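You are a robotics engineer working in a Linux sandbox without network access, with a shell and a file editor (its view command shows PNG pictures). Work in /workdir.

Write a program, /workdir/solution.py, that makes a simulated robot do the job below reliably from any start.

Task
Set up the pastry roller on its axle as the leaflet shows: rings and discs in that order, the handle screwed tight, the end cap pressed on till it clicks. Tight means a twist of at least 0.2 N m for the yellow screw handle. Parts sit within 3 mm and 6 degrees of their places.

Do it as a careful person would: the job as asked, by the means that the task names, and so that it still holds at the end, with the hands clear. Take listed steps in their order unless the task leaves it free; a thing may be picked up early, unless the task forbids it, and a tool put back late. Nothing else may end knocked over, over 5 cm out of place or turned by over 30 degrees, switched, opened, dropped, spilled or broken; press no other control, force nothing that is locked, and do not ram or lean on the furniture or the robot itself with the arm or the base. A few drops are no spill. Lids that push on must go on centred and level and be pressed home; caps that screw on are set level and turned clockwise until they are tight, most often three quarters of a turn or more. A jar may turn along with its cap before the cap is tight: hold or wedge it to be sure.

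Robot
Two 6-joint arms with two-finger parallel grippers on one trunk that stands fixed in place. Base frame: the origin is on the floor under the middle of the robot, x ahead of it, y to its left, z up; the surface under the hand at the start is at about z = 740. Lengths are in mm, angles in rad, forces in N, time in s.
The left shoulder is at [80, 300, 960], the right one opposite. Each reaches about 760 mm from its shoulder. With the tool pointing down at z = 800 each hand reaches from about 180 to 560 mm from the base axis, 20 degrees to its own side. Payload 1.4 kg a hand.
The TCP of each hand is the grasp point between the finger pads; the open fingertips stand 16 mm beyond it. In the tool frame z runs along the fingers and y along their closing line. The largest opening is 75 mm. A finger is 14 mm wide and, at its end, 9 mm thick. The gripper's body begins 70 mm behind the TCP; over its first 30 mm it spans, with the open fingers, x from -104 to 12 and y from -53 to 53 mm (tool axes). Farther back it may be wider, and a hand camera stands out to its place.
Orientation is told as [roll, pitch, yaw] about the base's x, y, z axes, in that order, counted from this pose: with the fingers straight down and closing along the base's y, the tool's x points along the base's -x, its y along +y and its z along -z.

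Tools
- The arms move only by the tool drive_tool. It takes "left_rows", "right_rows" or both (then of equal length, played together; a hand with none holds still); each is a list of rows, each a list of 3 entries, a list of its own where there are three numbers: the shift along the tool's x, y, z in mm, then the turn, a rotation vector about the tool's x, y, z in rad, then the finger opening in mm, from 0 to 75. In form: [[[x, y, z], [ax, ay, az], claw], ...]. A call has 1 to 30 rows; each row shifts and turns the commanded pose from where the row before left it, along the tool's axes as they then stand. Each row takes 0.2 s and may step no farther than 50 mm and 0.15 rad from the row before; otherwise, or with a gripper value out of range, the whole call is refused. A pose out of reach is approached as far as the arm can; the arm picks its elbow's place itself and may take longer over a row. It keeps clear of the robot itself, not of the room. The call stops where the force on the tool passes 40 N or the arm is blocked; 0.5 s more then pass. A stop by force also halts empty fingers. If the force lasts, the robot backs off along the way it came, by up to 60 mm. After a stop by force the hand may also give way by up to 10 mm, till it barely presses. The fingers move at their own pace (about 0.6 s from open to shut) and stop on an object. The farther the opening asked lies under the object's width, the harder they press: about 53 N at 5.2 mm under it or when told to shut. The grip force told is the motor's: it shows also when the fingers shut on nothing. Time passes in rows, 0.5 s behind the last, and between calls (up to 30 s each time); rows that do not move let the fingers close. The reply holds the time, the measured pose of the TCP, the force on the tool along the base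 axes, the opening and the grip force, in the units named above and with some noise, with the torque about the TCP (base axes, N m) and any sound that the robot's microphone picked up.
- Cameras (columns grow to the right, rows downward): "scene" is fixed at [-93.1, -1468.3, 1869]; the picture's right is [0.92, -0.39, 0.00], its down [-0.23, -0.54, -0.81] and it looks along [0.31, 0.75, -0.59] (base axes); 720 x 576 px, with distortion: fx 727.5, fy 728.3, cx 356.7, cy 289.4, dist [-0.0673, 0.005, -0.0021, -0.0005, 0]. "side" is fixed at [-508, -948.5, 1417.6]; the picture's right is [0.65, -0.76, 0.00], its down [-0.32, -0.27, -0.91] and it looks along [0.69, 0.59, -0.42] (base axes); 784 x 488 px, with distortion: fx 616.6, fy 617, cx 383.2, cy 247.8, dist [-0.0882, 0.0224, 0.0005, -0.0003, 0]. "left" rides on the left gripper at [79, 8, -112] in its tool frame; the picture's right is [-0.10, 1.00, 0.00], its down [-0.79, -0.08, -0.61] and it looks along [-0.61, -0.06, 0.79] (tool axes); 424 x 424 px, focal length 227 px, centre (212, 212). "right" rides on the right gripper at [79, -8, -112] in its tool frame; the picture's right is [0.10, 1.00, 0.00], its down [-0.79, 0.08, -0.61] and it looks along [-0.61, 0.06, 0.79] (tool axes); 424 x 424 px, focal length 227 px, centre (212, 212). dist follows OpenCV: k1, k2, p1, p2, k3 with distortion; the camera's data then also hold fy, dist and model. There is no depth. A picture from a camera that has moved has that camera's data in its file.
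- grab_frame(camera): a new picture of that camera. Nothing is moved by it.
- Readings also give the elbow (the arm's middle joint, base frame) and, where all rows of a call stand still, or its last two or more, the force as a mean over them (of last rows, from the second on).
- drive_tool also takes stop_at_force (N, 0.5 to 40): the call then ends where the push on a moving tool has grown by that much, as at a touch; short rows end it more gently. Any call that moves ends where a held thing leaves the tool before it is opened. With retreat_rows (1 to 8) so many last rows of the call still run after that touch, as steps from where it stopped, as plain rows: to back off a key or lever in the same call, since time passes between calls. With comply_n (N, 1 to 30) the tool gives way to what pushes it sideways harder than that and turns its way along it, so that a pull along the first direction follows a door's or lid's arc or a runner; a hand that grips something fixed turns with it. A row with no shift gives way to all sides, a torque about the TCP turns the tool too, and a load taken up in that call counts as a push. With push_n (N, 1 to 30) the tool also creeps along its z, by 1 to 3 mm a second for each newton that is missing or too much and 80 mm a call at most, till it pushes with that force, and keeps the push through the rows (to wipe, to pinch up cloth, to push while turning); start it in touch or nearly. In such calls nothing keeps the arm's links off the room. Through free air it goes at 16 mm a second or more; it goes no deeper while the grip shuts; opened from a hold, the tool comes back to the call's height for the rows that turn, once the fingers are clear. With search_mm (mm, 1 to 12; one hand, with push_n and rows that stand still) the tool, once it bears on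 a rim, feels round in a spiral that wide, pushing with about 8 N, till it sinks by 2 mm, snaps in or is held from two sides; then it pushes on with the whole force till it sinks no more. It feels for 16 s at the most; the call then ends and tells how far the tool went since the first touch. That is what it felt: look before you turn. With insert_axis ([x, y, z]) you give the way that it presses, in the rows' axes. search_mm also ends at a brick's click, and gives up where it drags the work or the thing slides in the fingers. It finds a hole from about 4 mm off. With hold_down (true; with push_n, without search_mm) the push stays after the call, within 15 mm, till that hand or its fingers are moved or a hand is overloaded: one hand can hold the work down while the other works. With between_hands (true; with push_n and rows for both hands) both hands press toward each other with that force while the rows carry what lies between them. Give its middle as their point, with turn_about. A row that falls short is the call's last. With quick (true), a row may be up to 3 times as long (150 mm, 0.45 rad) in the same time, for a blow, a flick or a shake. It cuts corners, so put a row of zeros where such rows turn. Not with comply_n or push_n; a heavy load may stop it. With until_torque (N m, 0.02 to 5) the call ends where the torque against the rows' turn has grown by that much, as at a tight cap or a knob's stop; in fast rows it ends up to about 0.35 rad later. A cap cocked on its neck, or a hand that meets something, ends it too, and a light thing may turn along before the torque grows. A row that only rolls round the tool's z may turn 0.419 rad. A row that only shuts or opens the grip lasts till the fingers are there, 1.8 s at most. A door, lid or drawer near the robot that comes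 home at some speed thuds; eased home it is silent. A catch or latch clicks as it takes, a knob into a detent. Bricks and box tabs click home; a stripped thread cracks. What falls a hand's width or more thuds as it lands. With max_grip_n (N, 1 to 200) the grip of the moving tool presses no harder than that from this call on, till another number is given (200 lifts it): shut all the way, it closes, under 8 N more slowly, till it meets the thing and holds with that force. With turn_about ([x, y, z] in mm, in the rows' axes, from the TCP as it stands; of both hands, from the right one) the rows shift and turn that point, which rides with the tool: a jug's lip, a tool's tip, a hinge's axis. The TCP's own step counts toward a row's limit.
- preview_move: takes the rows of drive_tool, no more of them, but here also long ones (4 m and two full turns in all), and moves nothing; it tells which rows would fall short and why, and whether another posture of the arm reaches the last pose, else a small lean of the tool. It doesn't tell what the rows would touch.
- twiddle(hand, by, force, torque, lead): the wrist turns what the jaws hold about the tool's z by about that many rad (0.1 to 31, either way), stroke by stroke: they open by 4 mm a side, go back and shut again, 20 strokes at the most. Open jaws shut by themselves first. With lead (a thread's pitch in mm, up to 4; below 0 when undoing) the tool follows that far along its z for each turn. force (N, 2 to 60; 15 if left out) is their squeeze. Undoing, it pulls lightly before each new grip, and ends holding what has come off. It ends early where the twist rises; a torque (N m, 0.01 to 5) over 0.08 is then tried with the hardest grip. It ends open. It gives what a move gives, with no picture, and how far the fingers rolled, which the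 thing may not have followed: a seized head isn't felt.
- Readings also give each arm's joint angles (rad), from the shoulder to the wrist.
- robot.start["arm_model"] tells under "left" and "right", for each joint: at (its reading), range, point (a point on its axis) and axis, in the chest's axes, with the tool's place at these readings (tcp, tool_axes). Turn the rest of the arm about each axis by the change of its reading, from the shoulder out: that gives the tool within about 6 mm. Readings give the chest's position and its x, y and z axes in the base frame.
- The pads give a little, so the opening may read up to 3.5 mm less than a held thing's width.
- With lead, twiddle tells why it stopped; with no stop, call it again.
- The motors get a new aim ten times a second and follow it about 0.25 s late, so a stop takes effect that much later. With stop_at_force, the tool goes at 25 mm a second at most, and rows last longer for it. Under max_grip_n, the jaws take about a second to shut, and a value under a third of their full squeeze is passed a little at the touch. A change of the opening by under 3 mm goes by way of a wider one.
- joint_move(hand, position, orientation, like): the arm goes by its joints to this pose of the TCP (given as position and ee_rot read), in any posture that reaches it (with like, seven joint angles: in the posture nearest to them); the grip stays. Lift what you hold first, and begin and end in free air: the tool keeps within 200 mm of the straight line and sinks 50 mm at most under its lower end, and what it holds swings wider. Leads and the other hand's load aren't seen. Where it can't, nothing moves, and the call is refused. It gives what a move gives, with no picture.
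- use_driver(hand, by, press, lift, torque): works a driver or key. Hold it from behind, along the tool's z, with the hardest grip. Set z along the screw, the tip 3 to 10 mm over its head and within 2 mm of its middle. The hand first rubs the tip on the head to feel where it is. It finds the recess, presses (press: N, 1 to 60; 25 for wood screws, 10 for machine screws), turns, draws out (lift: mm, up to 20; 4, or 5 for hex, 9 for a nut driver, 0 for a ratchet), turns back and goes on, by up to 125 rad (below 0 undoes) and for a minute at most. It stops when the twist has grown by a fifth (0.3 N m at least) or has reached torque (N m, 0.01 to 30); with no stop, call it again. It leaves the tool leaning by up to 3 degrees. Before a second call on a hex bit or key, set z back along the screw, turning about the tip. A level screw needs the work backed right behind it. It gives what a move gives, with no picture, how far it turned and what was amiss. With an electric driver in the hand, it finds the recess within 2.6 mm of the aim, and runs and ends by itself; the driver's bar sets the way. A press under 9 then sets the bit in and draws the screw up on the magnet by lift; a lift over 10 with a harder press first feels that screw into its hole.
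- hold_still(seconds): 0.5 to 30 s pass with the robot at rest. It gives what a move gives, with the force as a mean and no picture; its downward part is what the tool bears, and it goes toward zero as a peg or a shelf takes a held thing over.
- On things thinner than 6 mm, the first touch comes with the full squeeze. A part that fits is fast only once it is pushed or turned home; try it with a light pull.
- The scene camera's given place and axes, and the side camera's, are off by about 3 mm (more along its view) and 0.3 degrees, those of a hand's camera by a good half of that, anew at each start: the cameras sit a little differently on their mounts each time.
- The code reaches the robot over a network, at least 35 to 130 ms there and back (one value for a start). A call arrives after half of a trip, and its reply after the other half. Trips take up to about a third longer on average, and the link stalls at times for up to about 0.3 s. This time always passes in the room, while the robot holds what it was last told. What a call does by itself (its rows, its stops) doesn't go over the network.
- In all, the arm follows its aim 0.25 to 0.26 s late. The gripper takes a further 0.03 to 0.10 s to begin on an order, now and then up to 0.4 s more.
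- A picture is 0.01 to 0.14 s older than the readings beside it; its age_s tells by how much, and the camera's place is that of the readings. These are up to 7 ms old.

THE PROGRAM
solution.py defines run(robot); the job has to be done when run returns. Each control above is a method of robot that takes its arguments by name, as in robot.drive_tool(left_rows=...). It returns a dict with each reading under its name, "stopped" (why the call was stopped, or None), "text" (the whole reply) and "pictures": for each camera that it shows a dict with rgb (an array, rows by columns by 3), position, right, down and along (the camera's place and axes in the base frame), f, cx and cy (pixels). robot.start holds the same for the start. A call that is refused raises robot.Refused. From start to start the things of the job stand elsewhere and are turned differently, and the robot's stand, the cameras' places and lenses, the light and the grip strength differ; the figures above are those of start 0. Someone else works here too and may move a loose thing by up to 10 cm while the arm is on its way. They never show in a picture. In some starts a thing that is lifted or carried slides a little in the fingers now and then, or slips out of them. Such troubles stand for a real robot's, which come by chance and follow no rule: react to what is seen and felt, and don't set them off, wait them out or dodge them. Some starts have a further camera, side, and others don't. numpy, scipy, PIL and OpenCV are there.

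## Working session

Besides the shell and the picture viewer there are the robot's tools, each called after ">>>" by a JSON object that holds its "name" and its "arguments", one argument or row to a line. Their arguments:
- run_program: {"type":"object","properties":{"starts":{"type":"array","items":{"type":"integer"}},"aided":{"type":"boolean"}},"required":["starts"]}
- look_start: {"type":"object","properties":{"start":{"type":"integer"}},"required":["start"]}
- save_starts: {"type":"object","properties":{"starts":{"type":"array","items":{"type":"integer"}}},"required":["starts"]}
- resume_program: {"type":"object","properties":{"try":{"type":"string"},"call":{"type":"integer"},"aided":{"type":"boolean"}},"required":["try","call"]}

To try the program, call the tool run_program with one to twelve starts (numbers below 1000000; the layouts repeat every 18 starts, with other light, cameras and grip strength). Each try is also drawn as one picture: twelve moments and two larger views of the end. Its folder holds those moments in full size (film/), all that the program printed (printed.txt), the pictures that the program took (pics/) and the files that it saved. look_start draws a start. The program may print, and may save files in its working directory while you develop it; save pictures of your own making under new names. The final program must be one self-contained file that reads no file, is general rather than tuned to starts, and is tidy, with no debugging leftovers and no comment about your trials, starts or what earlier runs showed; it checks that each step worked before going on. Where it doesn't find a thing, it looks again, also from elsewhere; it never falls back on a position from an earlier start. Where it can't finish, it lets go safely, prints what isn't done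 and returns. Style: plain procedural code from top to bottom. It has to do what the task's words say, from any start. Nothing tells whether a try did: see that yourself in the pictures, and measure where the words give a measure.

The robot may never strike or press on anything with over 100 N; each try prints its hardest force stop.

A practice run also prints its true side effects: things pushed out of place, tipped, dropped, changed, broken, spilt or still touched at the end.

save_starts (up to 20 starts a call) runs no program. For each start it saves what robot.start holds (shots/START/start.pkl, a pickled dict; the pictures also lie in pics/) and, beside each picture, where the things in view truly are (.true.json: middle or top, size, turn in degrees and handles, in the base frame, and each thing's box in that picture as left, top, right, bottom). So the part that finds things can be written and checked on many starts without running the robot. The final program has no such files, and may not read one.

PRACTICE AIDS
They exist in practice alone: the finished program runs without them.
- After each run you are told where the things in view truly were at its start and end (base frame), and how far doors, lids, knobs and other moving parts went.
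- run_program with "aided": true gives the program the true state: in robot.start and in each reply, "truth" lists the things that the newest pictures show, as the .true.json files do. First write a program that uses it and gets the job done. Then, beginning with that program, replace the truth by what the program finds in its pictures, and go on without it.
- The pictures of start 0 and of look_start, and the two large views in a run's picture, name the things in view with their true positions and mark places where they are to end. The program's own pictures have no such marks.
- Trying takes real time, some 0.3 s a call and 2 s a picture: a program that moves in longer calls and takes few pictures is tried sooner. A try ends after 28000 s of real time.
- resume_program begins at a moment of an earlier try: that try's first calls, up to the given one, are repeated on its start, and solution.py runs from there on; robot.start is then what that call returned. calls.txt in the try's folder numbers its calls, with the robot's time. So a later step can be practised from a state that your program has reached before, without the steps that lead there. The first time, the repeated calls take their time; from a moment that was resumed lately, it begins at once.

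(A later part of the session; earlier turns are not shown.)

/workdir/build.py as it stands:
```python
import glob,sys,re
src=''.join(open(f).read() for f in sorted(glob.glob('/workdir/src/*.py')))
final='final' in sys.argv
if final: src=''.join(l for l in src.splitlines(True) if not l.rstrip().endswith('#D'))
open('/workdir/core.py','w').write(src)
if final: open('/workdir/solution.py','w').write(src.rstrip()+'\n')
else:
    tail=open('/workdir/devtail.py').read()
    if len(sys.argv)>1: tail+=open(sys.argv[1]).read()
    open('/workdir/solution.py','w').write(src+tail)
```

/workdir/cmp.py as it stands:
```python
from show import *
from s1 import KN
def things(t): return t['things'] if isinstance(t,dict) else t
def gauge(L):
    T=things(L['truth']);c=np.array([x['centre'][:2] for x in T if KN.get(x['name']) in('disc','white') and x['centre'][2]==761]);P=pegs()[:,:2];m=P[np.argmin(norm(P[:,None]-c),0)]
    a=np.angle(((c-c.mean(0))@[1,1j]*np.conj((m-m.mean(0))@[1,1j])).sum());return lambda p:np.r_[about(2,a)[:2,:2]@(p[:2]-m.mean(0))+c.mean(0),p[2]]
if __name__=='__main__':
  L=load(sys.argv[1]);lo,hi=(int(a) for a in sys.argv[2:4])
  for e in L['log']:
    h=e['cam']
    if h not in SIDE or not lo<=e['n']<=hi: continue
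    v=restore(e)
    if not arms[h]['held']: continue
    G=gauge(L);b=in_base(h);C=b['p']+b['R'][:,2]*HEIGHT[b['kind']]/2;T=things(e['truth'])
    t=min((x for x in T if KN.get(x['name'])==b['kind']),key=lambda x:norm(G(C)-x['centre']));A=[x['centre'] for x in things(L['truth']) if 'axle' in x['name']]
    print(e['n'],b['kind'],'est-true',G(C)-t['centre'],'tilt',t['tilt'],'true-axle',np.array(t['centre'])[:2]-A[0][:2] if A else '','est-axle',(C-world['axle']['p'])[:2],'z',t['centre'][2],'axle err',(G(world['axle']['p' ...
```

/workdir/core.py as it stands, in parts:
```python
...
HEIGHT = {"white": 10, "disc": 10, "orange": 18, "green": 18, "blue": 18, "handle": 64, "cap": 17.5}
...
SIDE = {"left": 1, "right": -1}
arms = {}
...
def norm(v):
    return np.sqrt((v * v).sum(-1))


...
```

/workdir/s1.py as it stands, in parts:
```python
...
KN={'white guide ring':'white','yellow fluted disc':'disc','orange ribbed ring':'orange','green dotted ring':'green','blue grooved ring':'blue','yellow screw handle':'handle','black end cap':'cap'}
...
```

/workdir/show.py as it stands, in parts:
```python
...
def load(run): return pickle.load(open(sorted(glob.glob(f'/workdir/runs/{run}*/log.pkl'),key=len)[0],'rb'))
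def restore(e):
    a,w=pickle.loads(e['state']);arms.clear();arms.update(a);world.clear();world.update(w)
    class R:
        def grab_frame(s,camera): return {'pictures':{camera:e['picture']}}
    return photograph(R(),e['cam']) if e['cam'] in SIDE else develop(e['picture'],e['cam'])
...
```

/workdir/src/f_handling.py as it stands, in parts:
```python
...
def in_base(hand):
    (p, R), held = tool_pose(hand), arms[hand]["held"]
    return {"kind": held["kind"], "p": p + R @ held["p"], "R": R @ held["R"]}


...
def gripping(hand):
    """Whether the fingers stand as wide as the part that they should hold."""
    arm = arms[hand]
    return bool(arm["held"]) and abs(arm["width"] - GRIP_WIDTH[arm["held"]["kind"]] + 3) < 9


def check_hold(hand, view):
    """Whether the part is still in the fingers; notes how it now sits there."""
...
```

```bash
cd /workdir; python3 build.py; cat > t37.py <<'E'
# in-hand estimate after each check against the truth
from cmp import *
run=sys.argv[1];L=load(run);lo,hi=map(int,sys.argv[2:4])
for e in L['log']:
    h=e['cam']
    if h not in SIDE or not lo<=e['n']<=hi: continue
    v=restore(e)
    if not gripping(h): continue
    G=gauge(L);T=things(e['truth']);o=[]
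    for k in range(2):
        b=in_base(h);C=b['p']+b['R'][:,2]*HEIGHT[b['kind']]/2
        t=min((x for x in T if KN.get(x['name'])==b['kind']),key=lambda x:norm(G(C)-x['centre']))
        o+=[G(C)-t['centre'],'%.0f'%np.degrees(np.arccos(b['R'][2,2]))]
        if k==0: check_hold(h,v)
    print(e['n'],b['kind'],'before',*o[:2],'after',*o[2:],'true tilt',t['tilt'],'score %.2f'%arms[h]['held']['score'],arms[h]['width'])
E
python3 t37.py 020_start44 30 100; python3 t37.py 020_start37 180 190;  python3 t37.py 020_start38 195 205; python3 show.py 020_start44 35,37,39,49,51,96 112,120,312,290 2 3
```

```text
35 white before [1.2 0.5 1.7] 1 after [-1.4 -2.2 -0.5] 23 true tilt 1 score 0.88 54.5
37 white before [-0.1 -2.1 -3.2] 0 after [-0.3 -2.3 -3.5] 1 true tilt 23 score 0.71 54.5
39 white before [-1.1 -0.8 -3.8] 0 after [-4.5 -3.3 -2.4] 20 true tilt 23 score 0.76 54.5
49 white before [-1.8 -8.4 -2.4] 0 after [-0.9 -5.9 -4.9] 20 true tilt 4 score 0.84 54.5
51 white before [-1.5 -2.9 -5.4] 0 after [-1.  -1.7 -6.8] 12 true tilt 23 score 0.71 54.5
67 white before [ 0.1 -0.5  1.9] 1 after [ 0.1 -0.7  2. ] 1 true tilt 1 score 0.89 53.1
69 white before [ 0.3 -1.2 -0.1] 0 after [ 0.3 -1.  -0.2] 1 true tilt 1 score 0.79 53.1
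71 white before [1.  0.4 0.3] 0 after [1.  0.4 0.3] 0 true tilt 1 score 0.84 53.1
96 disc before [ 5.9  1.6 -0.5] 1 after [ 0.  -1.3  0.8] 2 true tilt 3 score 0.87 48.2
98 disc before [ 0.2 -2.7  1.9] 1 after [-0.2 -2.6  1.8] 1 true tilt 2 score 0.88 48.2
100 disc before [-0.7 -1.7  0.9] 1 after [-0.9 -1.9  1. ] 1 true tilt 1 score 0.82 48.2
183 green before [-7.   7.4  2.3] 12 after [-2.1  1.5  1.8] 13 true tilt 12 score 0.79 43.4
185 green before [-2.3  1.8  0.2] 2 after [-2.1  1.2 -0. ] 1 true tilt 4 score 0.85 43.4
187 green before [-1.   2.4  1.2] 1 after [-0.8  2.2  1.1] 0 true tilt 4 score 0.85 43.4
198 blue before [ 1.5 -0.7  0.1] 1 after [ 2.6  0.9 -3.6] 11 true tilt 1 score 0.82 44.6
200 blue before [ 2.4  0.6 -2.4] 0 after [ 2.2  0.5 -2.5] 0 true tilt 10 score 0.76 44.4
202 blue before [ 1.9  1.7 -2.7] 0 after [ 1.9  1.7 -2.7] 0 true tilt 10 score 0.78 44.4
```

View /workdir/v/a.png

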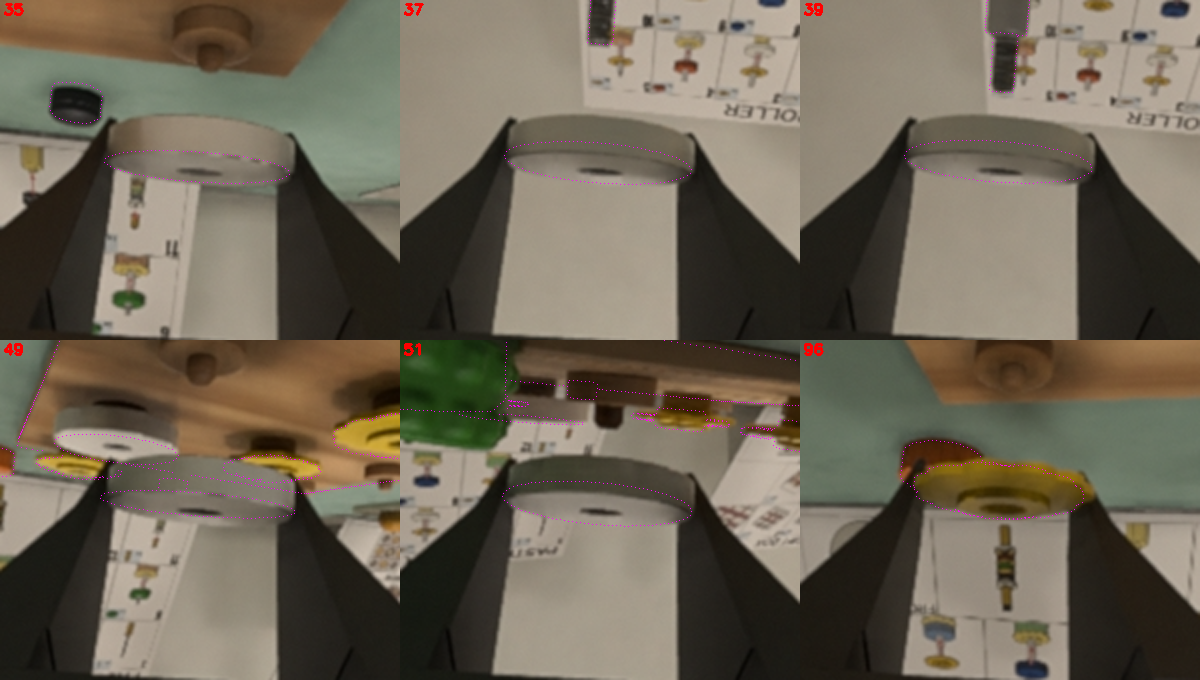

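```bash
cd /workdir && ls && wc -l src/*.py && cat ed.py && cat build.py && cat t37.py
```

```text
__pycache__
ba.py
build.py
cal.pkl
cal.py
cal2.py
cal3.py
cmp.py
col.py
core.py
dev.py
devtail.py
ed.py
ev.py
fr.py
kin.py
kin0.py
lg.sh
mont.py
pics
replay.py
runs
s1.py
shots
show.py
solution.py
src
src_v015
start0
t1.py
t10.py
t11.py
t12.py
t13.py
t14.py
t15.py
t16.py
t17.py
t18.py
t19.py
t2.py
t20.py
t21.py
t22.py
t23.py
t24.py
t25.py
t26.py
t27.py
t28.py
t29.py
t3.py
t30.py
t31.py
t32.py
t33.py
t34.py
t35.py
t36.py
t37.py
t4.py
t5.py
t6.py
t7.py
t8.py
t9.py
v
vis0.py
x1.py
x2.py
x3.py
x4.py
x5.py
x6.py
  178 src/a_geometry.py
    4 src/a_zdev.py
  259 src/b_motion.py
  254 src/c_vision.py
  212 src/d_survey.py
  196 src/e_looking.py
  484 src/f_handling.py
  145 src/g_screwing.py
   46 src/h_job.py
 1778 total
def sub(f,a,b,n=1):
    f='/workdir/src/'+f;s=open(f).read();assert s.count(a)>=1,(f,a);open(f,'w').write(s.replace(a,b) if n==0 else s.replace(a,b,n))
def block(f,start,end,new):
    f='/workdir/src/'+f;s=open(f).read();i=s.index(start);j=s.index(end,i+1) if end else len(s);open(f,'w').write(s[:i]+new+s[j:])
import glob,sys,re
src=''.join(open(f).read() for f in sorted(glob.glob('/workdir/src/*.py')))
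final='final' in sys.argv
if final: src=''.join(l for l in src.splitlines(True) if not l.rstrip().endswith('#D'))
open('/workdir/core.py','w').write(src)
if final: open('/workdir/solution.py','w').write(src.rstrip()+'\n')
else:
    tail=open('/workdir/devtail.py').read()
    if len(sys.argv)>1: tail+=open(sys.argv[1]).read()
    open('/workdir/solution.py','w').write(src+tail)
# in-hand estimate after each check against the truth
from cmp import *
run=sys.argv[1];L=load(run);lo,hi=map(int,sys.argv[2:4])
for e in L['log']:
    h=e['cam']
    if h not in SIDE or not lo<=e['n']<=hi: continue
    v=restore(e)
    if not gripping(h): continue
    G=gauge(L);T=things(e['truth']);o=[]
    for k in range(2):
        b=in_base(h);C=b['p']+b['R'][:,2]*HEIGHT[b['kind']]/2
        t=min((x for x in T if KN.get(x['name'])==b['kind']),key=lambda x:norm(G(C)-x['centre']))
        o+=[G(C)-t['centre'],'%.0f'%np.degrees(np.arccos(b['R'][2,2]))]
        if k==0: check_hold(h,v)
    print(e['n'],b['kind'],'before',*o[:2],'after',*o[2:],'true tilt',t['tilt'],'score %.2f'%arms[h]['held']['score'],arms[h]['width'])
```

```bash
cd /workdir && cat src/a_geometry.py src/a_zdev.py src/b_motion.py
```

```text
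"""Set up the pastry roller: rings and discs on the axle, handle screwed tight, end cap clicked on.

Lengths are in mm and angles in rad, in the robot's base frame.
"""
from contextlib import suppress

import cv2
import numpy as np
from scipy.optimize import least_squares

TABLE_Z = 740.0
ORDER = ["white", "disc", "orange", "disc", "green", "disc", "blue", "disc", "white"]
NAMES = {"white": "white guide ring", "disc": "fluted disc", "orange": "orange ring", "green": "green ring",
         "blue": "blue ring", "handle": "screw handle", "cap": "end cap"}
HEIGHT = {"white": 10, "disc": 10, "orange": 18, "green": 18, "blue": 18, "handle": 64, "cap": 17.5}
RADIUS = {"white": 28, "disc": 26.5, "orange": 24, "green": 24, "blue": 24, "handle": 17, "cap": 14}
BOARD_HALF, BOARD_TOP, PEG_PITCH, PEG_SEAT = 122.0, 8.0, 86.0, 16.0
AXLE_SEAT, AXLE_TIP, SPIGOT = 74.0, 201.0, 7.0
TIGHT = 0.35  # N m: the twist that the handle must bear, with a margin over the 0.2 asked for
STAND = np.array([41.0, 41.0, 8.0])

UP = np.array([0.0, 0.0, 1.0])
DOWN = np.diag([-1.0, 1.0, -1.0])
SIDE = {"left": 1, "right": -1}

arms = {}
world = {}


class Unfinished(Exception):
    """The job cannot be taken any further."""


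# ---------------------------------------------------------------- geometry

def norm(v):
    return np.sqrt((v * v).sum(-1))


def wrap(angle, period=2 * np.pi):
    return (angle + period / 2) % period - period / 2


def rotation(vector):
    return cv2.Rodrigues(np.asarray(vector, float))[0]


def rotation_vector(R):
    skew = (R[..., [2, 0, 1], [1, 2, 0]] - R[..., [1, 2, 0], [2, 0, 1]]) / 2
    angle = np.arctan2(norm(skew), (np.trace(R, axis1=-2, axis2=-1) - 1) / 2)
    return skew / np.sinc(angle / np.pi)[..., None]


def about(axis, angle):
    """Rotation matrices about base axis 0, 1 or 2."""
    i, j = (axis + 1) % 3, (axis + 2) % 3
    R = np.zeros(np.shape(angle) + (3, 3))
    R[..., axis, axis] = 1
    R[..., i, i] = R[..., j, j] = np.cos(angle)
    R[..., j, i] = np.sin(angle)
    R[..., i, j] = -np.sin(angle)
    return R


def turned(R, v):
    return np.einsum("...ij,...j->...i", R, v)


def attitude(yaw, tilt):
    """Tool axes with a level closing line and the fingers leaning by tilt toward the heading yaw."""
    return about(2, yaw) @ about(1, -tilt) @ DOWN


def yaw_and_tilt(R):
    yaw = np.arctan2(-R[0, 1], R[1, 1])
    return yaw, np.arctan2(R[0, 2] * np.cos(yaw) + R[1, 2] * np.sin(yaw), -R[2, 2])


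def heading(yaw):
    return np.stack([np.cos(yaw), np.sin(yaw), 0 * yaw], -1)


def circle(radius, z, count=36):
    return radius * heading(np.arange(count) * 2 * np.pi / count) + z * UP


def drum(radius, low, high, count=36):
    return np.vstack([circle(radius, low, count), circle(radius, high, count)])


def slab(half, low, high):
    return np.array([[x, y, z] for x in (-half, half) for y in (-half, half) for z in (low, high)], float)


# ---------------------------------------------------------------- arm model

JOINT_LOW = np.array([-2.583, -1.536, 0.035, -1.536, 0.035, -2.059])
JOINT_HIGH = np.array([3.019, 2.059, 3.054, 1.536, 3.107, 2.059])
UPPER_ARM, FOREARM, FOREARM_ANGLE = 264.0, np.hypot(245, 60), np.arctan2(245, 60)
WRIST_DROP, WRIST_TO_TCP = 74.0, np.array([44.0, 0.0, 166.3])

# What sets an arm's true pose apart from its readings, and how large each term is apt to be.
OFFSETS, SHIFT, LEAN, LENGTHS = slice(0, 6), slice(6, 9), slice(9, 11), slice(11, 13)
SAG, TOOL, MOUNT, PLAY = slice(13, 17), slice(17, 20), slice(20, 23), 23
ERROR_SPREAD = np.r_[0.02, 0.03, 0.03, 0.08, 0.04, 0.04, 20, 8, 8, 0.01, 0.02, 2, 2,
                     [0.005] * 4, [0.8] * 3, [0.003] * 3, 0.0007]
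USUAL_PLAY = 0.0024
AS_READ = np.zeros(len(ERROR_SPREAD))


def arm_base(hand, errors):
    return np.array([60.0, 300.0 * SIDE[hand], 960.0]) + errors[SHIFT], rotation([*errors[LEAN], 0])


def link_pitches(q):
    fore = q[..., 1] + q[..., 2] - np.pi / 2
    return q[..., 1], fore + FOREARM_ANGLE, fore + q[..., 3] - np.pi / 2


def joint_errors(q, errors):
    upper, fore, wrist = np.sin(link_pitches(q))
    sag, zero = errors[SAG], 0 * upper
    return errors[OFFSETS] + np.stack([zero, sag[0] * upper + sag[1] * fore, sag[2] * fore,
                                       sag[3] * wrist, zero, zero], -1)


def forward(hand, q, errors):
    """TCP, tool axes and the arm's corner points (elbow, wrist, wrist centre, wrist motor)."""
    side = SIDE[hand]
    q = q + joint_errors(q, errors)
    base, lean = arm_base(hand, errors)
    plane = lean @ about(2, -side * q[..., 0])
    upper, fore, last = (plane @ about(1, pitch) for pitch in link_pitches(q))
    elbow = base + 20 * plane[..., 0] + (UPPER_ARM + errors[LENGTHS][0]) * upper[..., 2]
    wrist = elbow + (FOREARM + errors[LENGTHS][1]) * fore[..., 2]
    centre = wrist - WRIST_DROP * last[..., 2]
    R = last @ about(0, side * (q[..., 4] - np.pi / 2)) @ about(2, side * q[..., 5]) @ DOWN
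    return centre + R @ (WRIST_TO_TCP + errors[TOOL]), R, (elbow, wrist, centre, centre + 62 * last[..., 0])


def inverse(hand, p, R, errors):
    """Joint readings that bring the TCP to this pose; nan where it is out of reach."""
    side = SIDE[hand]
    base, lean = arm_base(hand, errors)
    centre = (p - R @ (WRIST_TO_TCP + errors[TOOL]) - base) @ lean
    swing = np.arctan2(centre[..., 1], centre[..., 0])
    M = about(2, -swing) @ lean.T @ R @ DOWN
    pitch = np.arctan2(M[..., 0, 2], M[..., 2, 2])
    out = norm(centre[..., :2]) - 20 + WRIST_DROP * np.sin(pitch)
    up = centre[..., 2] + WRIST_DROP * np.cos(pitch)
    a, b = np.array([UPPER_ARM, FOREARM]) + errors[LENGTHS]
    with np.errstate(invalid="ignore"):
        bend = np.arccos((out ** 2 + up ** 2 - a * a - b * b) / (2 * a * b))
    shoulder = np.arctan2(out, up) - np.arctan2(b * np.sin(bend), a + b * np.cos(bend))
    q = np.stack([-side * swing, shoulder, np.pi / 2 + bend - FOREARM_ANGLE,
                  np.pi / 2 + pitch - shoulder - bend + FOREARM_ANGLE,
                  np.pi / 2 - side * np.arcsin(np.clip(M[..., 1, 2], -1, 1)),
                  side * np.arctan2(M[..., 1, 0], M[..., 1, 1])], -1)
    return q - joint_errors(q - joint_errors(q, errors), errors)


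def link_angles(q, play, errors):
    """The first joint's link trails its motor by some play, on the side it last moved from."""
    return q - np.multiply.outer(play, np.eye(6)[0]) * (USUAL_PLAY + errors[PLAY])


def tool_pose(hand):
    arm = arms[hand]
    return forward(hand, link_angles(arm["q"], arm["play"], arm["errors"]), arm["errors"])[:2]


def camera_pose(hand, q, play, errors):
    p, R, _ = forward(hand, link_angles(q, play, errors), errors)
    place, axes = arms[hand]["camera"]
    R = R @ rotation(errors[MOUNT])
    return p + R @ place, R @ axes


np.set_printoptions(suppress=True, linewidth=220, precision=2)  #D
SAY = [None]  #D
def say(*a):  #D
    if SAY[0]: print(*a, file=SAY[0], flush=True)  #D

# ---------------------------------------------------------------- moving

FRICTION_LAG = np.array([3.4, 11, 7, 6, 6.5, 6]) / 1000
STIFFNESS = np.array([80, 90, 80, 40, 12, 12]) * 1000.0


def meet_arm(start, hand):
    """Set up an arm's state from the first readings."""
    roll, pitch, yaw = start[hand + "_ee_rot"]
    R, picture = about(2, yaw) @ about(1, pitch) @ about(0, roll) @ DOWN, start["pictures"][hand]
    q = np.delete(start[hand + "_joint angles"], 2)
    mount = (picture["position"] - np.array(start[hand + "_position"])) @ R, R.T @ axes_of(picture)
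    arms[hand] = {"q": q, "aim": q, "lag": np.zeros(6), "bias": np.zeros(6), "play": 0.0, "errors": AS_READ,
                  "claw": 75.0, "width": start[hand + "_width"], "held": None, "sightings": [],
                  "told": mount, "camera": mount}


def note(hand, reply, path=None):
    """Take in the readings after a move that went along this path of joint angles."""
    arm, q = arms[hand], np.delete(reply[hand + "_joint angles"], 2)
    swings = [q[0]] if path is None else path[:, 0] + np.linspace(1, 0, len(path), False)[::-1] * (q[0] - path[-1, 0])
    for step in np.diff([arm["q"][0], *swings]):
        arm["play"] = np.clip(arm["play"] + step / USUAL_PLAY, -1, 1)
    arm.update(q=q, width=reply[hand + "_width"], force=np.array(reply[hand + "_wrist_force"]),
               torque=np.array(reply[hand + "_ft_torque"]))
    world["heard"] += reply["text"].partition("heard:")[2].partition("\n")[0]


def lead(hand, path, push):
    """Aims for these joint angles that lead by the joints' friction, and by what presses the hand down with push."""
    arm, aims = arms[hand], []
    for step, q in zip(np.diff([arm["q"], *path], axis=0), path):
        arm["lag"] = arm["lag"] + (np.sign(step) * FRICTION_LAG - arm["lag"]) * (1 - np.exp(-abs(step) / 0.0015))
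        heights = forward(hand, q + 0.001 * np.eye(7, 6), AS_READ)[0][:, 2] * 1000
        aims.append(q + arm["bias"] + arm["lag"] - push * (heights[:6] - heights[6]) / STIFFNESS)
    p, R, _ = forward(hand, np.array([arm["aim"], aims[0]]), AS_READ)
    extra = int(max(norm(p[1] - p[0]) / 40, norm(rotation_vector(R[0].T @ R[1])) / 0.135))
    return np.vstack([np.linspace(arm["aim"], aims[0], extra + 1, endpoint=False), aims])


def drive(robot, hand, aims, path=None, **options):
    """Send the arm through these aims, of which the first is its present one. True unless it was stopped."""
    arm = arms[hand]
    p, R, _ = forward(hand, np.array(aims), AS_READ)
    rows = [[((p[i + 1] - p[i]) @ R[i]).tolist(), rotation_vector(R[i].T @ R[i + 1]).tolist(), float(arm["claw"])]
            for i in range(len(aims) - 1)]
    reply = robot.drive_tool(**{hand + "_rows": rows}, **options)
    note(hand, reply, None if reply["stopped"] else path)
    arm["aim"], fell_short = aims[-1], "out of reach" in reply["text"]
    if reply["stopped"] or fell_short:
        arm.update(aim=arm["q"], lag=np.zeros(6), bias=np.zeros(6))
    if fell_short:
        with suppress(robot.Refused):  # an absolute move makes the robot's aim known again
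            robot.joint_move(hand=hand, position=list(reply[hand + "_position"]),
                             orientation=list(reply[hand + "_ee_rot"]), like=list(reply[hand + "_joint angles"]))
    return not reply["stopped"]


def follow(robot, hand, path, push=None, **options):
    """Drive through these joint angles, one row each. True unless the arm was stopped.

    A push tells that the hand is in touch with something. In free air the arm's sag is learnt from where it ends.
    """
    arm = arms[hand]
    for first in range(0, len(path), 26):
        stretch = path[first:first + 26]
        if not drive(robot, hand, lead(hand, stretch, push or 0), stretch, **options):
            return False
    if push is None:
        miss = path[-1] - arm["q"]
        arm["bias"] = arm["bias"] + 0.6 * miss / max(1, abs(miss).max() / 0.02)
    return True


def eased(hand, first, last):
    """Joint angles from one posture to another, starting and ending gently."""
    p, R, _ = forward(hand, np.linspace(first, last, 9), AS_READ)
    turn = max(norm(rotation_vector(R[i].T @ R[i + 1])) for i in range(8))
    count = int(8 * max(norm(np.diff(p, axis=0)).max() / 26, turn / 0.075)) + 2
    return first + (last - first) * (0.5 - 0.5 * np.cos(np.arange(1, count + 1) * np.pi / count))[:, None]


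def trace(robot, hand, places, axes, **options):
    """Move the TCP through these poses, one row each."""
    arm = arms[hand]
    path = inverse(hand, places, axes, arm["errors"])
    if np.isnan(path).any():
        raise Unfinished("a move is out of the arm's reach")
    play, link = arm["play"], link_angles(arm["q"], arm["play"], arm["errors"])[0]
    for q in path:
        play, link = np.clip(play + (q[0] - link) / 0.0006, -1, 1), q[0]
        q[0] += play * (USUAL_PLAY + arm["errors"][PLAY])
    return follow(robot, hand, path, **options)


def glide(robot, hand, p, R, step=12.0, **options):
    """Move the TCP in a straight line."""
    p0, R0 = tool_pose(hand)
    turn = rotation_vector(R @ R0.T)
    count = int(max(norm(p - p0) / step, norm(turn) / 0.06)) + 1
    shares = np.arange(1, count + 1) / count
    axes = np.array([rotation(share * turn) @ R0 for share in shares])
    return trace(robot, hand, p0 + shares[:, None] * (p - p0), axes, **options)


def settle(robot, hand, p, R, across=1.0, upright=1.2):
    """Correct for the joints' friction until the TCP rests at this pose."""
    for _ in range(8):
        miss = tool_pose(hand)[0] - p
        say("   settle", miss)  #D
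        if norm(miss[:2]) < across and abs(miss[2]) < upright:
            break
        glide(robot, hand, p, R)


def relax(robot, hand):
    """Stop pressing: bring the aim back to where the hand is."""
    follow(robot, hand, np.array([arms[hand]["q"]] * 2), push=0)


def set_claw(robot, hand, opening, force=200):
    arms[hand]["claw"] = opening
    drive(robot, hand, [arms[hand]["aim"]] * 3, max_grip_n=force)


# ---------------------------------------------------------------- keeping clear

SHELF = np.array([[-70, -425, 790], [170, 425, 850]])
MAST = np.array([-46, 0])


def hand_balls(hand, opening):
    """The gripper and its camera as balls (x, y, z, radius) in the tool frame; the first 16 are the fingertips."""
    rows = [(11.5, -2.5, 2.5, 9, 2), (4, -7, 2.5, 9, 3), (-5, -13, 2.5, 11, 3), (-18, -24, 3, 14, 3),
            (-33, -34, 3, 18, 3), (-48, -48, 2, 22, 4), (-64, -94, 2, 24, 6)]
    balls = [[x, side * (opening + thick) / 2, z, thick / 2 + 0.5]
             for z, low, high, thick, count in rows for x in np.linspace(low, high, count) for side in (-1, 1)]
    balls += [[x, y, -87, 18] for x in np.linspace(-88, -4, 4) for y in np.linspace(-38, 38, 4)]
    balls += [[-44, 0, z, 33] for z in (-120, -150)] + [[x, 8 * SIDE[hand], -112, 11] for x in (15, 40)]
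    return np.array(balls + [[79, 8 * SIDE[hand], -112, 20]], float)


def arm_balls(hand, q, opening, held=None):
    """Centres and radii of balls that cover the hand, what it holds, the wrist and the forearm."""
    p, R, (elbow, wrist, centre, motor) = forward(hand, q, arms[hand]["errors"])
    balls = hand_balls(hand, opening)
    if held:
        rim = RADIUS[held["kind"]] - 8
        points = held["p"] + drum(rim, 6, max(6, HEIGHT[held["kind"]] - 6), 6) @ held["R"].T
        balls = np.vstack([balls, np.c_[points, np.full(len(points), 8)]])
    across = 14 * heading(np.pi / 2 - SIDE[hand] * q[..., 0])
    links = [wrist + share * (elbow - wrist) + side * across for share in (0, 0.13, 0.27, 0.45) for side in (-1, 1)]
    links += [centre, motor, (centre + wrist) / 2, wrist + 0.65 * (elbow - wrist)]
    centres = np.concatenate([p[..., None, :] + balls[:, :3] @ np.swapaxes(R, -1, -2), np.stack(links, -2)], -2)
    return centres, np.r_[balls[:, 3], [35] * 8, [38] * 4]


def posts(skip=None):
    """What stands on the table as upright cylinders: x, y, radius, top."""
    found = [[*part["p"][:2], RADIUS[part["kind"]], part["p"][2] + HEIGHT[part["kind"]] + 25 * norm(part["R"][:2, 2])]
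             for part in world["parts"] + world["stack"] if part is not skip]
    found += [[*peg[:2], 12, peg[2] + 7] for peg in pegs()]
    if "axle" in world:
        x, y, z = world["axle"]["p"]
        found += [[x, y, 26, z + 45], [x, y, 17, z + AXLE_SEAT], [x, y, 6, z + AXLE_TIP]]
    else:
        found += [[*world["board"]["p"][:2], 400, TABLE_Z + AXLE_TIP]]
    return np.array(found)


def outside(excess):
    return norm(np.maximum(excess, 0)) + np.minimum(excess.max(-1), 0)


def clearance(hand, q, opening, held=None, skip=None, floor=TABLE_Z, slack=0.05):
    """Least room between the arm in these postures and all else; far below zero where a joint is near its limit."""
    reachable = ((q > JOINT_LOW + slack) & (q < JOINT_HIGH - slack)).all(-1) & (q[..., 2] > 0.4 + slack)
    result = np.full(reachable.shape, -99.0)
    centres, radii = arm_balls(hand, q[reachable], opening, held)
    height = centres[..., 2]
    fingertips = np.arange(len(radii)) < 16
    room = height - floor + 20 * fingertips * (floor == TABLE_Z)
    room = np.minimum(room, np.hypot(on_map(world["from clutter"], centres), np.maximum(height - TABLE_Z - 45, 0))
                      + 99 * fingertips)
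    room = np.minimum(room, outside(np.maximum(SHELF[0] - centres, centres - SHELF[1])) - 8)
    room = np.minimum(room, norm(centres[..., :2] - MAST) - 90)
    on_board = abs((centres - world["board"]["p"]) @ world["board"]["R"]) - [BOARD_HALF, BOARD_HALF, BOARD_TOP]
    room = np.minimum(room, outside(on_board) + 10 * (on_board[..., :2].max(-1) < 0) * fingertips)
    room = np.minimum(room, np.maximum(before_leaflet(centres), height - TABLE_Z - 270))
    if "axle" in world:
        room = np.minimum(room, outside(abs(from_stand(centres)) - STAND))
    room = np.minimum(room, norm(centres[..., :2] - [60, 300 * SIDE[hand]]) - 60 + np.maximum(height - 1010, 0))
    for x, y, radius, top in posts(skip):
        aside, above = np.hypot(centres[..., 0] - x, centres[..., 1] - y) - radius, height - top
        room = np.minimum(room, np.hypot(np.maximum(aside, 0), np.maximum(above, 0)))
    other = "left" if hand == "right" else "right"
    if other != world["at work"]:  # else it is parked before this arm moves
        for point in forward(other, arms[other]["q"], AS_READ)[2]:
            room = np.minimum(room, norm(centres - point) - 110)
    result[reachable] = (room - radii).min(-1)
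    return result


def usual_margin(hand):
    return 22 if len(arms[hand]["sightings"]) > 2 else 50


def find_way(hand, goal, margin):
    """The shortest way to a posture, by up to two detours, that keeps this margin: a list of legs, or None."""
    arm = arms[hand]

    def room(q):
        return clearance(hand, q, max(arm["width"], arm["claw"]), arm["held"], floor=TABLE_Z + 1, slack=0.0)

    def length(first, last):
        return norm((last - first) * [450, 400, 350, 150, 120, 80])

    def passable(first, last):
        way = np.linspace(first, last, int(length(first, last) / min(14, margin)) + 2)
        needed = np.min([0 * way[:, 0] + margin] + [free - 3 + 0.12 * length(q, way) for q, free in ends], 0)
        return (room(way) >= needed).all()

    def detours(q):
        p, R, _ = forward(hand, q, arm["errors"])
        shifts = np.array([[-back, aside, up] for up in (0, 40, 90, 160, 240) for back in (0, 50, 110, 180, 260)
                           for aside in (0, -70, 70)])[1:] @ about(2, -SIDE[hand] * q[0]).T
        options = inverse(hand, p + shifts, np.array([R] * len(shifts)), arm["errors"])
        return [q] + [option for option in options[room(options) > margin] if passable(q, option)]

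    ends = [(q, room(q[None])[0]) for q in (arm["q"], goal)]
    if passable(arm["q"], goal):
        return [(arm["q"], goal)]
    arrivals = detours(goal)
    ways = [[arm["q"], a, b, goal] for a in detours(arm["q"]) for b in arrivals]
    for way in sorted(ways, key=lambda way: sum(map(length, way, way[1:])))[:400]:
        if passable(way[1], way[2]):
            return [(first, last) for first, last in zip(way, way[1:]) if first is not last]
    return None


def travel(robot, hand, goal):
    """Go to a posture, keeping clear of everything. False if there is no way or the move was stopped."""
    for margin in usual_margin(hand) * np.array([1, 0.55, 0.25]):
        legs = find_way(hand, goal, margin)
        if legs:
            say("  travel", hand, len(legs), margin, forward(hand, goal, arms[hand]["errors"])[0])  #D
            path = np.vstack([eased(hand, *leg) for leg in legs] + [goal] * 3)
            return follow(robot, hand, path) and abs(arms[hand]["q"] - goal).max() < 0.15
    say("  NO WAY", hand, arms[hand]["q"], goal, forward(hand, goal, arms[hand]["errors"])[0])  #D
    return False


def park(robot, hand):
    """Swing an arm out to its own side, clear of the work and of the fixed cameras' view."""
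    yaw = 0.8 * SIDE[hand]
    p = np.array([60, 300 * SIDE[hand], 1070]) + 220 * heading(np.float64(yaw))
    return travel(robot, hand, inverse(hand, p, attitude(yaw, 0.35), AS_READ))
```

```bash
cd /workdir && cat src/c_vision.py
```

```text
# ---------------------------------------------------------------- pictures

def colour_masks(image):
    red, green, blue = np.moveaxis(image, -1, 0)
    warm, mild, value = np.log(red / green), np.log(green / blue), image.max(-1)
    grey = (abs(warm - 0.01) < 0.09) & (abs(mild - 0.01) < 0.14)
    masks = {
        "yellow": (mild > 0.7) & (warm < 0.12 + 0.16 * mild) & (warm > -0.1) & (value > 45),
        "orange": (warm > 0.42) & (mild > 0.45) & (warm > 0.2 + 0.2 * mild) & (value > 60),
        "green": (warm < -0.25) & (mild > 0.38) & (value > 25),
        "blue": (mild < -0.2) & (warm < -0.2) & (value > 30),
        "white": grey & (value > 125),
        "grey": grey & (value > 45),
        "black": (value < 85) & (abs(warm) < 0.25) & (abs(mild) < 0.25),
        "wood": (warm > 0.13) & (warm < 0.5) & (mild > 0.15) & (mild < 0.62) & (value > 45),
        "table": (warm < -0.09) & (warm > -0.3) & (mild > -0.06) & (mild < 0.22) & (value > 70),
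    }
    return {name: mask.astype(np.float32) for name, mask in masks.items()}


def axes_of(picture):
    u, _, v = np.linalg.svd(np.array([picture["right"], picture["down"], picture["along"]]).T)
    return u @ v


def develop(picture, camera):
    """Turn a picture into a view: colours balanced on the mint table top, sorted into masks."""
    raw = picture["rgb"].astype(np.float32) + 2
    warm, mild = np.log(raw[..., 0] / raw[..., 1]), np.log(raw[..., 1] / raw[..., 2])
    table = (warm < -0.05) & (warm > -0.35) & (mild > -0.05) & (mild < 0.35) & (raw[..., 1] > 70)
    gains = world.setdefault("gains", {})
    if table.mean() > 0.04:
        gains[camera] = np.float32([142, 170, 162]) / np.median(raw[table], 0)
    image = raw * gains.get(camera, np.float32(1))
    return {"image": image, "masks": colour_masks(image), "p": np.array(picture["position"], float),
            "R": axes_of(picture), "f": np.array([picture["f"], picture.get("fy", picture["f"])]),
            "centre": np.array([picture["cx"], picture["cy"]]) - 0.5,
            "dist": np.array(picture.get("dist", np.zeros(5)), float), "in_front": []}


def project(view, points):
    local = (points - view["p"]) @ view["R"]
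    flat = local[..., :2] / np.maximum(local[..., 2:], 5)
    if view["dist"].any():
        (k1, k2, p1, p2, k3), x, y = view["dist"], flat[..., 0], flat[..., 1]
        r = np.minimum(x * x + y * y, 2)
        stretch = 1 + r * (k1 + r * (k2 + r * k3))
        flat = np.stack([x * stretch + 2 * p1 * x * y + p2 * (r + 2 * x * x),
                         y * stretch + p1 * (r + 2 * y * y) + 2 * p2 * x * y], -1)
    return view["centre"] + view["f"] * flat


def back_project(view, pixels, z):
    flat = cv2.undistortPoints(((pixels - view["centre"]) / view["f"])[:, None], np.eye(3), view["dist"])[:, 0]
    rays = np.c_[flat, np.ones(len(flat))] @ view["R"].T
    return view["p"] + rays * ((z - view["p"][2]) / np.minimum(rays[:, 2:], -1e-3))


def sample(image, pixels):
    grid = pixels.reshape(-1, pixels.shape[-2], 2).astype(np.float32)
    values = [cv2.remap(image, grid[i:i + 30000], None, cv2.INTER_LINEAR) for i in range(0, len(grid), 30000)]
    return np.concatenate(values).reshape(pixels.shape[:-1] + image.shape[2:])


def in_picture(view, pixels, border=4):
    size = np.array(view["image"].shape[1::-1])
    return ((pixels > border) & (pixels < size - 1 - border)).all(-1)


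# ---------------------------------------------------------------- shapes

def ring_shape(colour, face, radius, bevel):
    return [(colour, np.vstack([drum(face, 0, 18), drum(radius, bevel, 18 - bevel)]))]


FINGERTIP = np.array([[6.5, 0, 14.5], [6.5, 2.5, 14.5], [-5, 0, 15.4], [7.1, 0, -12], [7.1, 6.7, -12], [-26.7, 0, -12]])
FINGER = np.vstack([FINGERTIP, [[x, y, -66] for x in (-68, 12) for y in (0, 34)]])
PALM = np.array([[x, y, z] for x in (-104, 14) for y in (-72, 72) for z in (-100, -64)], float)


def finger_pair(finger, opening):
    return [(finger + [0, opening / 2, 0]) * [1, side, 1] for side in (-1, 1)]


# Each kind of thing as convex pieces with their colours, standing on its own origin.
SHAPES = {
    "white": [("white", circle(28.2, 9.7))],
    "disc": [("yellow", drum(13, 0, 10))]
            + [("yellow", drum(9.5, 4.1, 6.5, 24) + centre) for centre in circle(16.75, 0, 12)],
    "orange": ring_shape("orange", 20.6, 23.2, 1.5),
    "green": ring_shape("green", 21.2, 23.5, 2.3),
    "blue": ring_shape("blue", 21.3, 23.8, 1.5),
    "handle": [("yellow", np.vstack([drum(16.2, 0, 6), drum(17, 0.8, 5.2)])),
               ("yellow", drum(13.9, 6, 57, 6)), ("yellow", drum(4.5, 57, 64))],
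    "cap": [("black", np.vstack([drum(13.6, 0, 13), circle(10, 15.7)]))],
    "fingertips": [("black", tip) for tip in finger_pair(FINGERTIP, 75)],
    "board": [("wood", slab(121.75, 1.2, 7))],
    "axle": [("yellow", drum(16.6, 69.6, AXLE_SEAT)), ("yellow", drum(12.9, 45, 69.6)),
             ("any", drum(5.9, AXLE_SEAT, 185)), ("any", drum(3.5, 185, AXLE_TIP))],
}
SHAPES.update({"close " + kind: SHAPES[kind] + [("any", circle(6.8, HEIGHT[kind]))] for kind in ORDER})
SHAPES.update({"close white": [("any", drum(27.8, 0.4, 9.6)), ("any", circle(27.8, 9.7)), ("any", circle(6.8, 10))],
               "close handle": SHAPES["handle"], "close cap": SHAPES["cap"]})
SYMMETRY = {"disc": np.pi / 6, "handle": np.pi / 3}


def new_thing(kind, p, yaw=0.0):
    return {"kind": kind, "p": np.array(p, float), "R": about(2, yaw)}


def pieces(thing):
    shape = thing.get("shape") or SHAPES[thing["kind"]]
    return [(colour, thing["p"] + points @ thing["R"].T) for colour, points in shape]


def paint(canvas, view, points, value):
    pixels = np.clip(project(view, points), -3000, 3000)
    cv2.fillConvexPoly(canvas, cv2.convexHull(np.int32(np.round(pixels * 16))), value, shift=4)


def outline(view, points):
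    """Points along a convex piece's outline, two pixels apart, with their outward normals."""
    pixels = project(view, points)
    first = cv2.convexHull(pixels.astype(np.float32), returnPoints=False).ravel()
    second = np.append(first[1:], first[0])
    sides = pixels[second] - pixels[first]
    lengths = norm(sides)
    ends = np.append(0, np.cumsum(lengths))
    places = np.arange(1, ends[-1], max(2, ends[-1] / 500))
    k = np.searchsorted(ends, places) - 1
    share = ((places - ends[k]) / lengths[k])[:, None]
    normals = sides[k, ::-1] * [1, -1] / lengths[k, None]
    return points[first[k]] * (1 - share) + points[second[k]] * share, normals


def visible_outlines(view, things, others):
    """The stretches of the things' outlines that nothing known hides: {(index, colour): (points, normals)}."""
    layers = [(norm(points.mean(0) - view["p"]) + 1e4 * (thing["kind"] == "board"), index, colour, points)
              for index, thing in enumerate(things + others) for colour, points in pieces(thing)
              if ((points - view["p"]) @ view["R"][:, 2]).min() > 15]
    layers.sort(key=lambda layer: -layer[0])
    canvas = np.full(view["image"].shape[:2], -1, np.int32)
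    for rank, points in enumerate([layer[3] for layer in layers] + view["in_front"]):
        paint(canvas, view, points, min(rank, len(layers)))
    colours = np.array([layer[2] for layer in layers] + ["", ""])
    stretches = {}
    for rank, (_, index, colour, points) in enumerate(layers):
        if index < len(things):
            points, normals = outline(view, points)
            stretches.setdefault((index, colour), []).append(np.c_[points, normals, np.full(len(points), rank)])
    found = {}
    for (index, colour), table in stretches.items():
        points, normals, rank = np.split(np.vstack(table), [3, 5], 1)
        pixels, rank = project(view, points), rank[:, 0]
        free = in_picture(view, pixels)
        for step in (1.6, 3):
            column, row = np.int32(np.round(pixels + step * normals) * free[:, None]).T
            beyond = canvas[row, column]
            free &= (beyond <= rank) & ((colours[beyond] != colour) | (beyond == rank) | (colour == "any"))
        if free.any():
            found[index, colour] = points[free], normals[free]
    return found


def find_edges(view, colour, pixels, normals, reach):
    """How far along each normal the edge of this colour lies, and whether there is one."""
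    steps = np.arange(-reach - 2.5, reach + 2.6, 0.5)
    line = pixels[:, None] + steps[:, None] * normals[:, None]
    profile, rows, k = sample(view["image"], line), np.arange(len(line)), np.arange(5, len(steps) - 5)
    contrast = np.minimum(norm(profile[:, k - 2] - profile[:, k + 2]) / 22, 1.2)
    contrast += 0.002 * norm(profile[:, k - 1] - profile[:, k + 1])
    if colour != "any":
        total = np.c_[np.zeros(len(line)), np.cumsum(sample(view["masks"][colour], line), 1)]
        coloured = (total[:, k] - total[:, k - 5] - total[:, k + 6] + total[:, k + 1]) / 5
        contrast = 0.6 * (contrast + coloured) if view.get("close up") else coloured
    best = np.argmax(contrast - 0.25 * abs(steps[k]) / reach, 1)
    window = profile[rows[:, None], k[best, None] + np.arange(-5, 6)]
    found = contrast[rows, best] > 0.6
    if colour == "wood":  # the board's side is dark, so only the table's green is told from it
        found &= colour_masks(window[:, -2:].mean(1) + 1)["table"] > 0
        window = window @ [[-0.8], [1], [0]]
    inside, outside = window[:, :2].mean(1), window[:, -2:].mean(1)
    jump = inside - outside
    share = np.einsum("nsc,nc->ns", window - outside[:, None], jump) / (norm(jump)[:, None] ** 2 + 1)
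    offsets = steps[k[best]] - 2.75 + 0.5 * np.clip(share, 0, 1).sum(1)
    return offsets, found & (norm(jump) > 12) & in_picture(view, pixels + offsets[:, None] * normals)


def nudged(body, change):
    return {**body, "p": body["p"] + change[:3], "R": rotation(change[3:]) @ body["R"]}


def align(view, things, spreads, camera_spread=0.0, others=(), reaches=(6, 4, 2.5, 2)):
    """Fit the things and the camera to the picture's edges.

    A spread is a 6 x 6 matrix, or its diagonal, that tells how far a body may shift and turn.
    Gives the fitted view (with the count of matched edge points as its support), the fitted things,
    the share of each outline that was matched, and the covariance.
    """
    prior = np.zeros((6 * len(things) + 7,) * 2)
    for i, spread in enumerate([camera_spread, *spreads]):
        prior[6 * i:6 * i + 6, 6 * i:6 * i + 6] = spread if np.ndim(spread) == 2 else np.eye(6) * spread
    prior[-1, -1] = 0.25
    x, information = np.zeros(len(prior)), np.eye(len(prior))
    matched, expected = np.zeros(len(things)), np.zeros(len(things))

    def bodies():
        change = (prior @ x)[:-1].reshape(-1, 6)
        return nudged(view, change[0]), [nudged(thing, c) for thing, c in zip(things, change[1:])]

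    for reach in reaches:
        seen, placed = bodies()
        rows, misses, owners = [np.zeros((0, len(x)))], [np.zeros(0)], [np.zeros(0, int)]
        expected[:] = 0
        for (index, colour), (points, normals) in visible_outlines(seen, placed, list(others)).items():
            pixels = project(seen, points)
            offsets, found = find_edges(seen, colour, pixels, normals, reach)
            slope = 10 * turned(project(seen, points[:, None] + 0.1 * np.eye(3)) - pixels[:, None], normals)
            row = np.zeros((len(points), len(x)))
            row[:, :6] = -np.c_[slope, np.cross(points - seen["p"], slope)]
            row[:, 6 * index + 6:6 * index + 12] = np.c_[slope, np.cross(points - placed[index]["p"], slope)]
            row[:, -1] = 1
            rows.append(row[found] @ prior)
            misses.append(offsets[found])
            owners.append(np.full(found.sum(), index))
            expected[index] += len(points)
        rows, misses, owners = np.vstack(rows), np.concatenate(misses), np.concatenate(owners)
        misses = misses + rows[:, :-1] @ x[:-1]
        for scale in (reach, reach / 2, reach / 3, reach / 3):
            weights = 1 / (1 + ((misses - rows @ x) / scale) ** 2) / max(0.8, reach / 3) ** 2
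            information = np.eye(len(x)) + rows.T @ (rows * weights[:, None])
            x = np.linalg.solve(information, rows.T @ (weights * misses))
        matched = np.bincount(owners, abs(misses - rows @ x) < 1, len(things))
    seen, placed = bodies()
    covariance = prior @ np.linalg.inv(information) @ prior.T
    return {**seen, "support": matched.sum()}, placed, matched / np.maximum(expected, 12), covariance


def fit_thing(view, thing, spread, others=(), reaches=(8, 5, 3, 2, 2)):
    """Fit one thing, trying its lobes or corners both ways. Gives the thing and the share matched."""
    turns = (0, SYMMETRY[thing["kind"]] / 2) if thing["kind"] in SYMMETRY else (0,)
    fits = [align(view, [{**thing, "R": thing["R"] @ about(2, turn)}], [spread], 0.0, others, reaches)
            for turn in turns]
    best = max(fits, key=lambda fit: fit[2][0])
    return best[1][0], best[2][0]


def fit_closely(view, part, spread, others=(), reaches=(3, 2, 2)):
    """Fit a part that is nearly in place, also by its hole and by edges that gloss or shade has paled."""
    model = {**part, "kind": "close " + part["kind"]}
    _, (fitted,), (share,), _ = align({**view, "close up": True}, [model], [spread], 0.0, others, reaches)
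    return {**fitted, "kind": part["kind"], "score": share}
```

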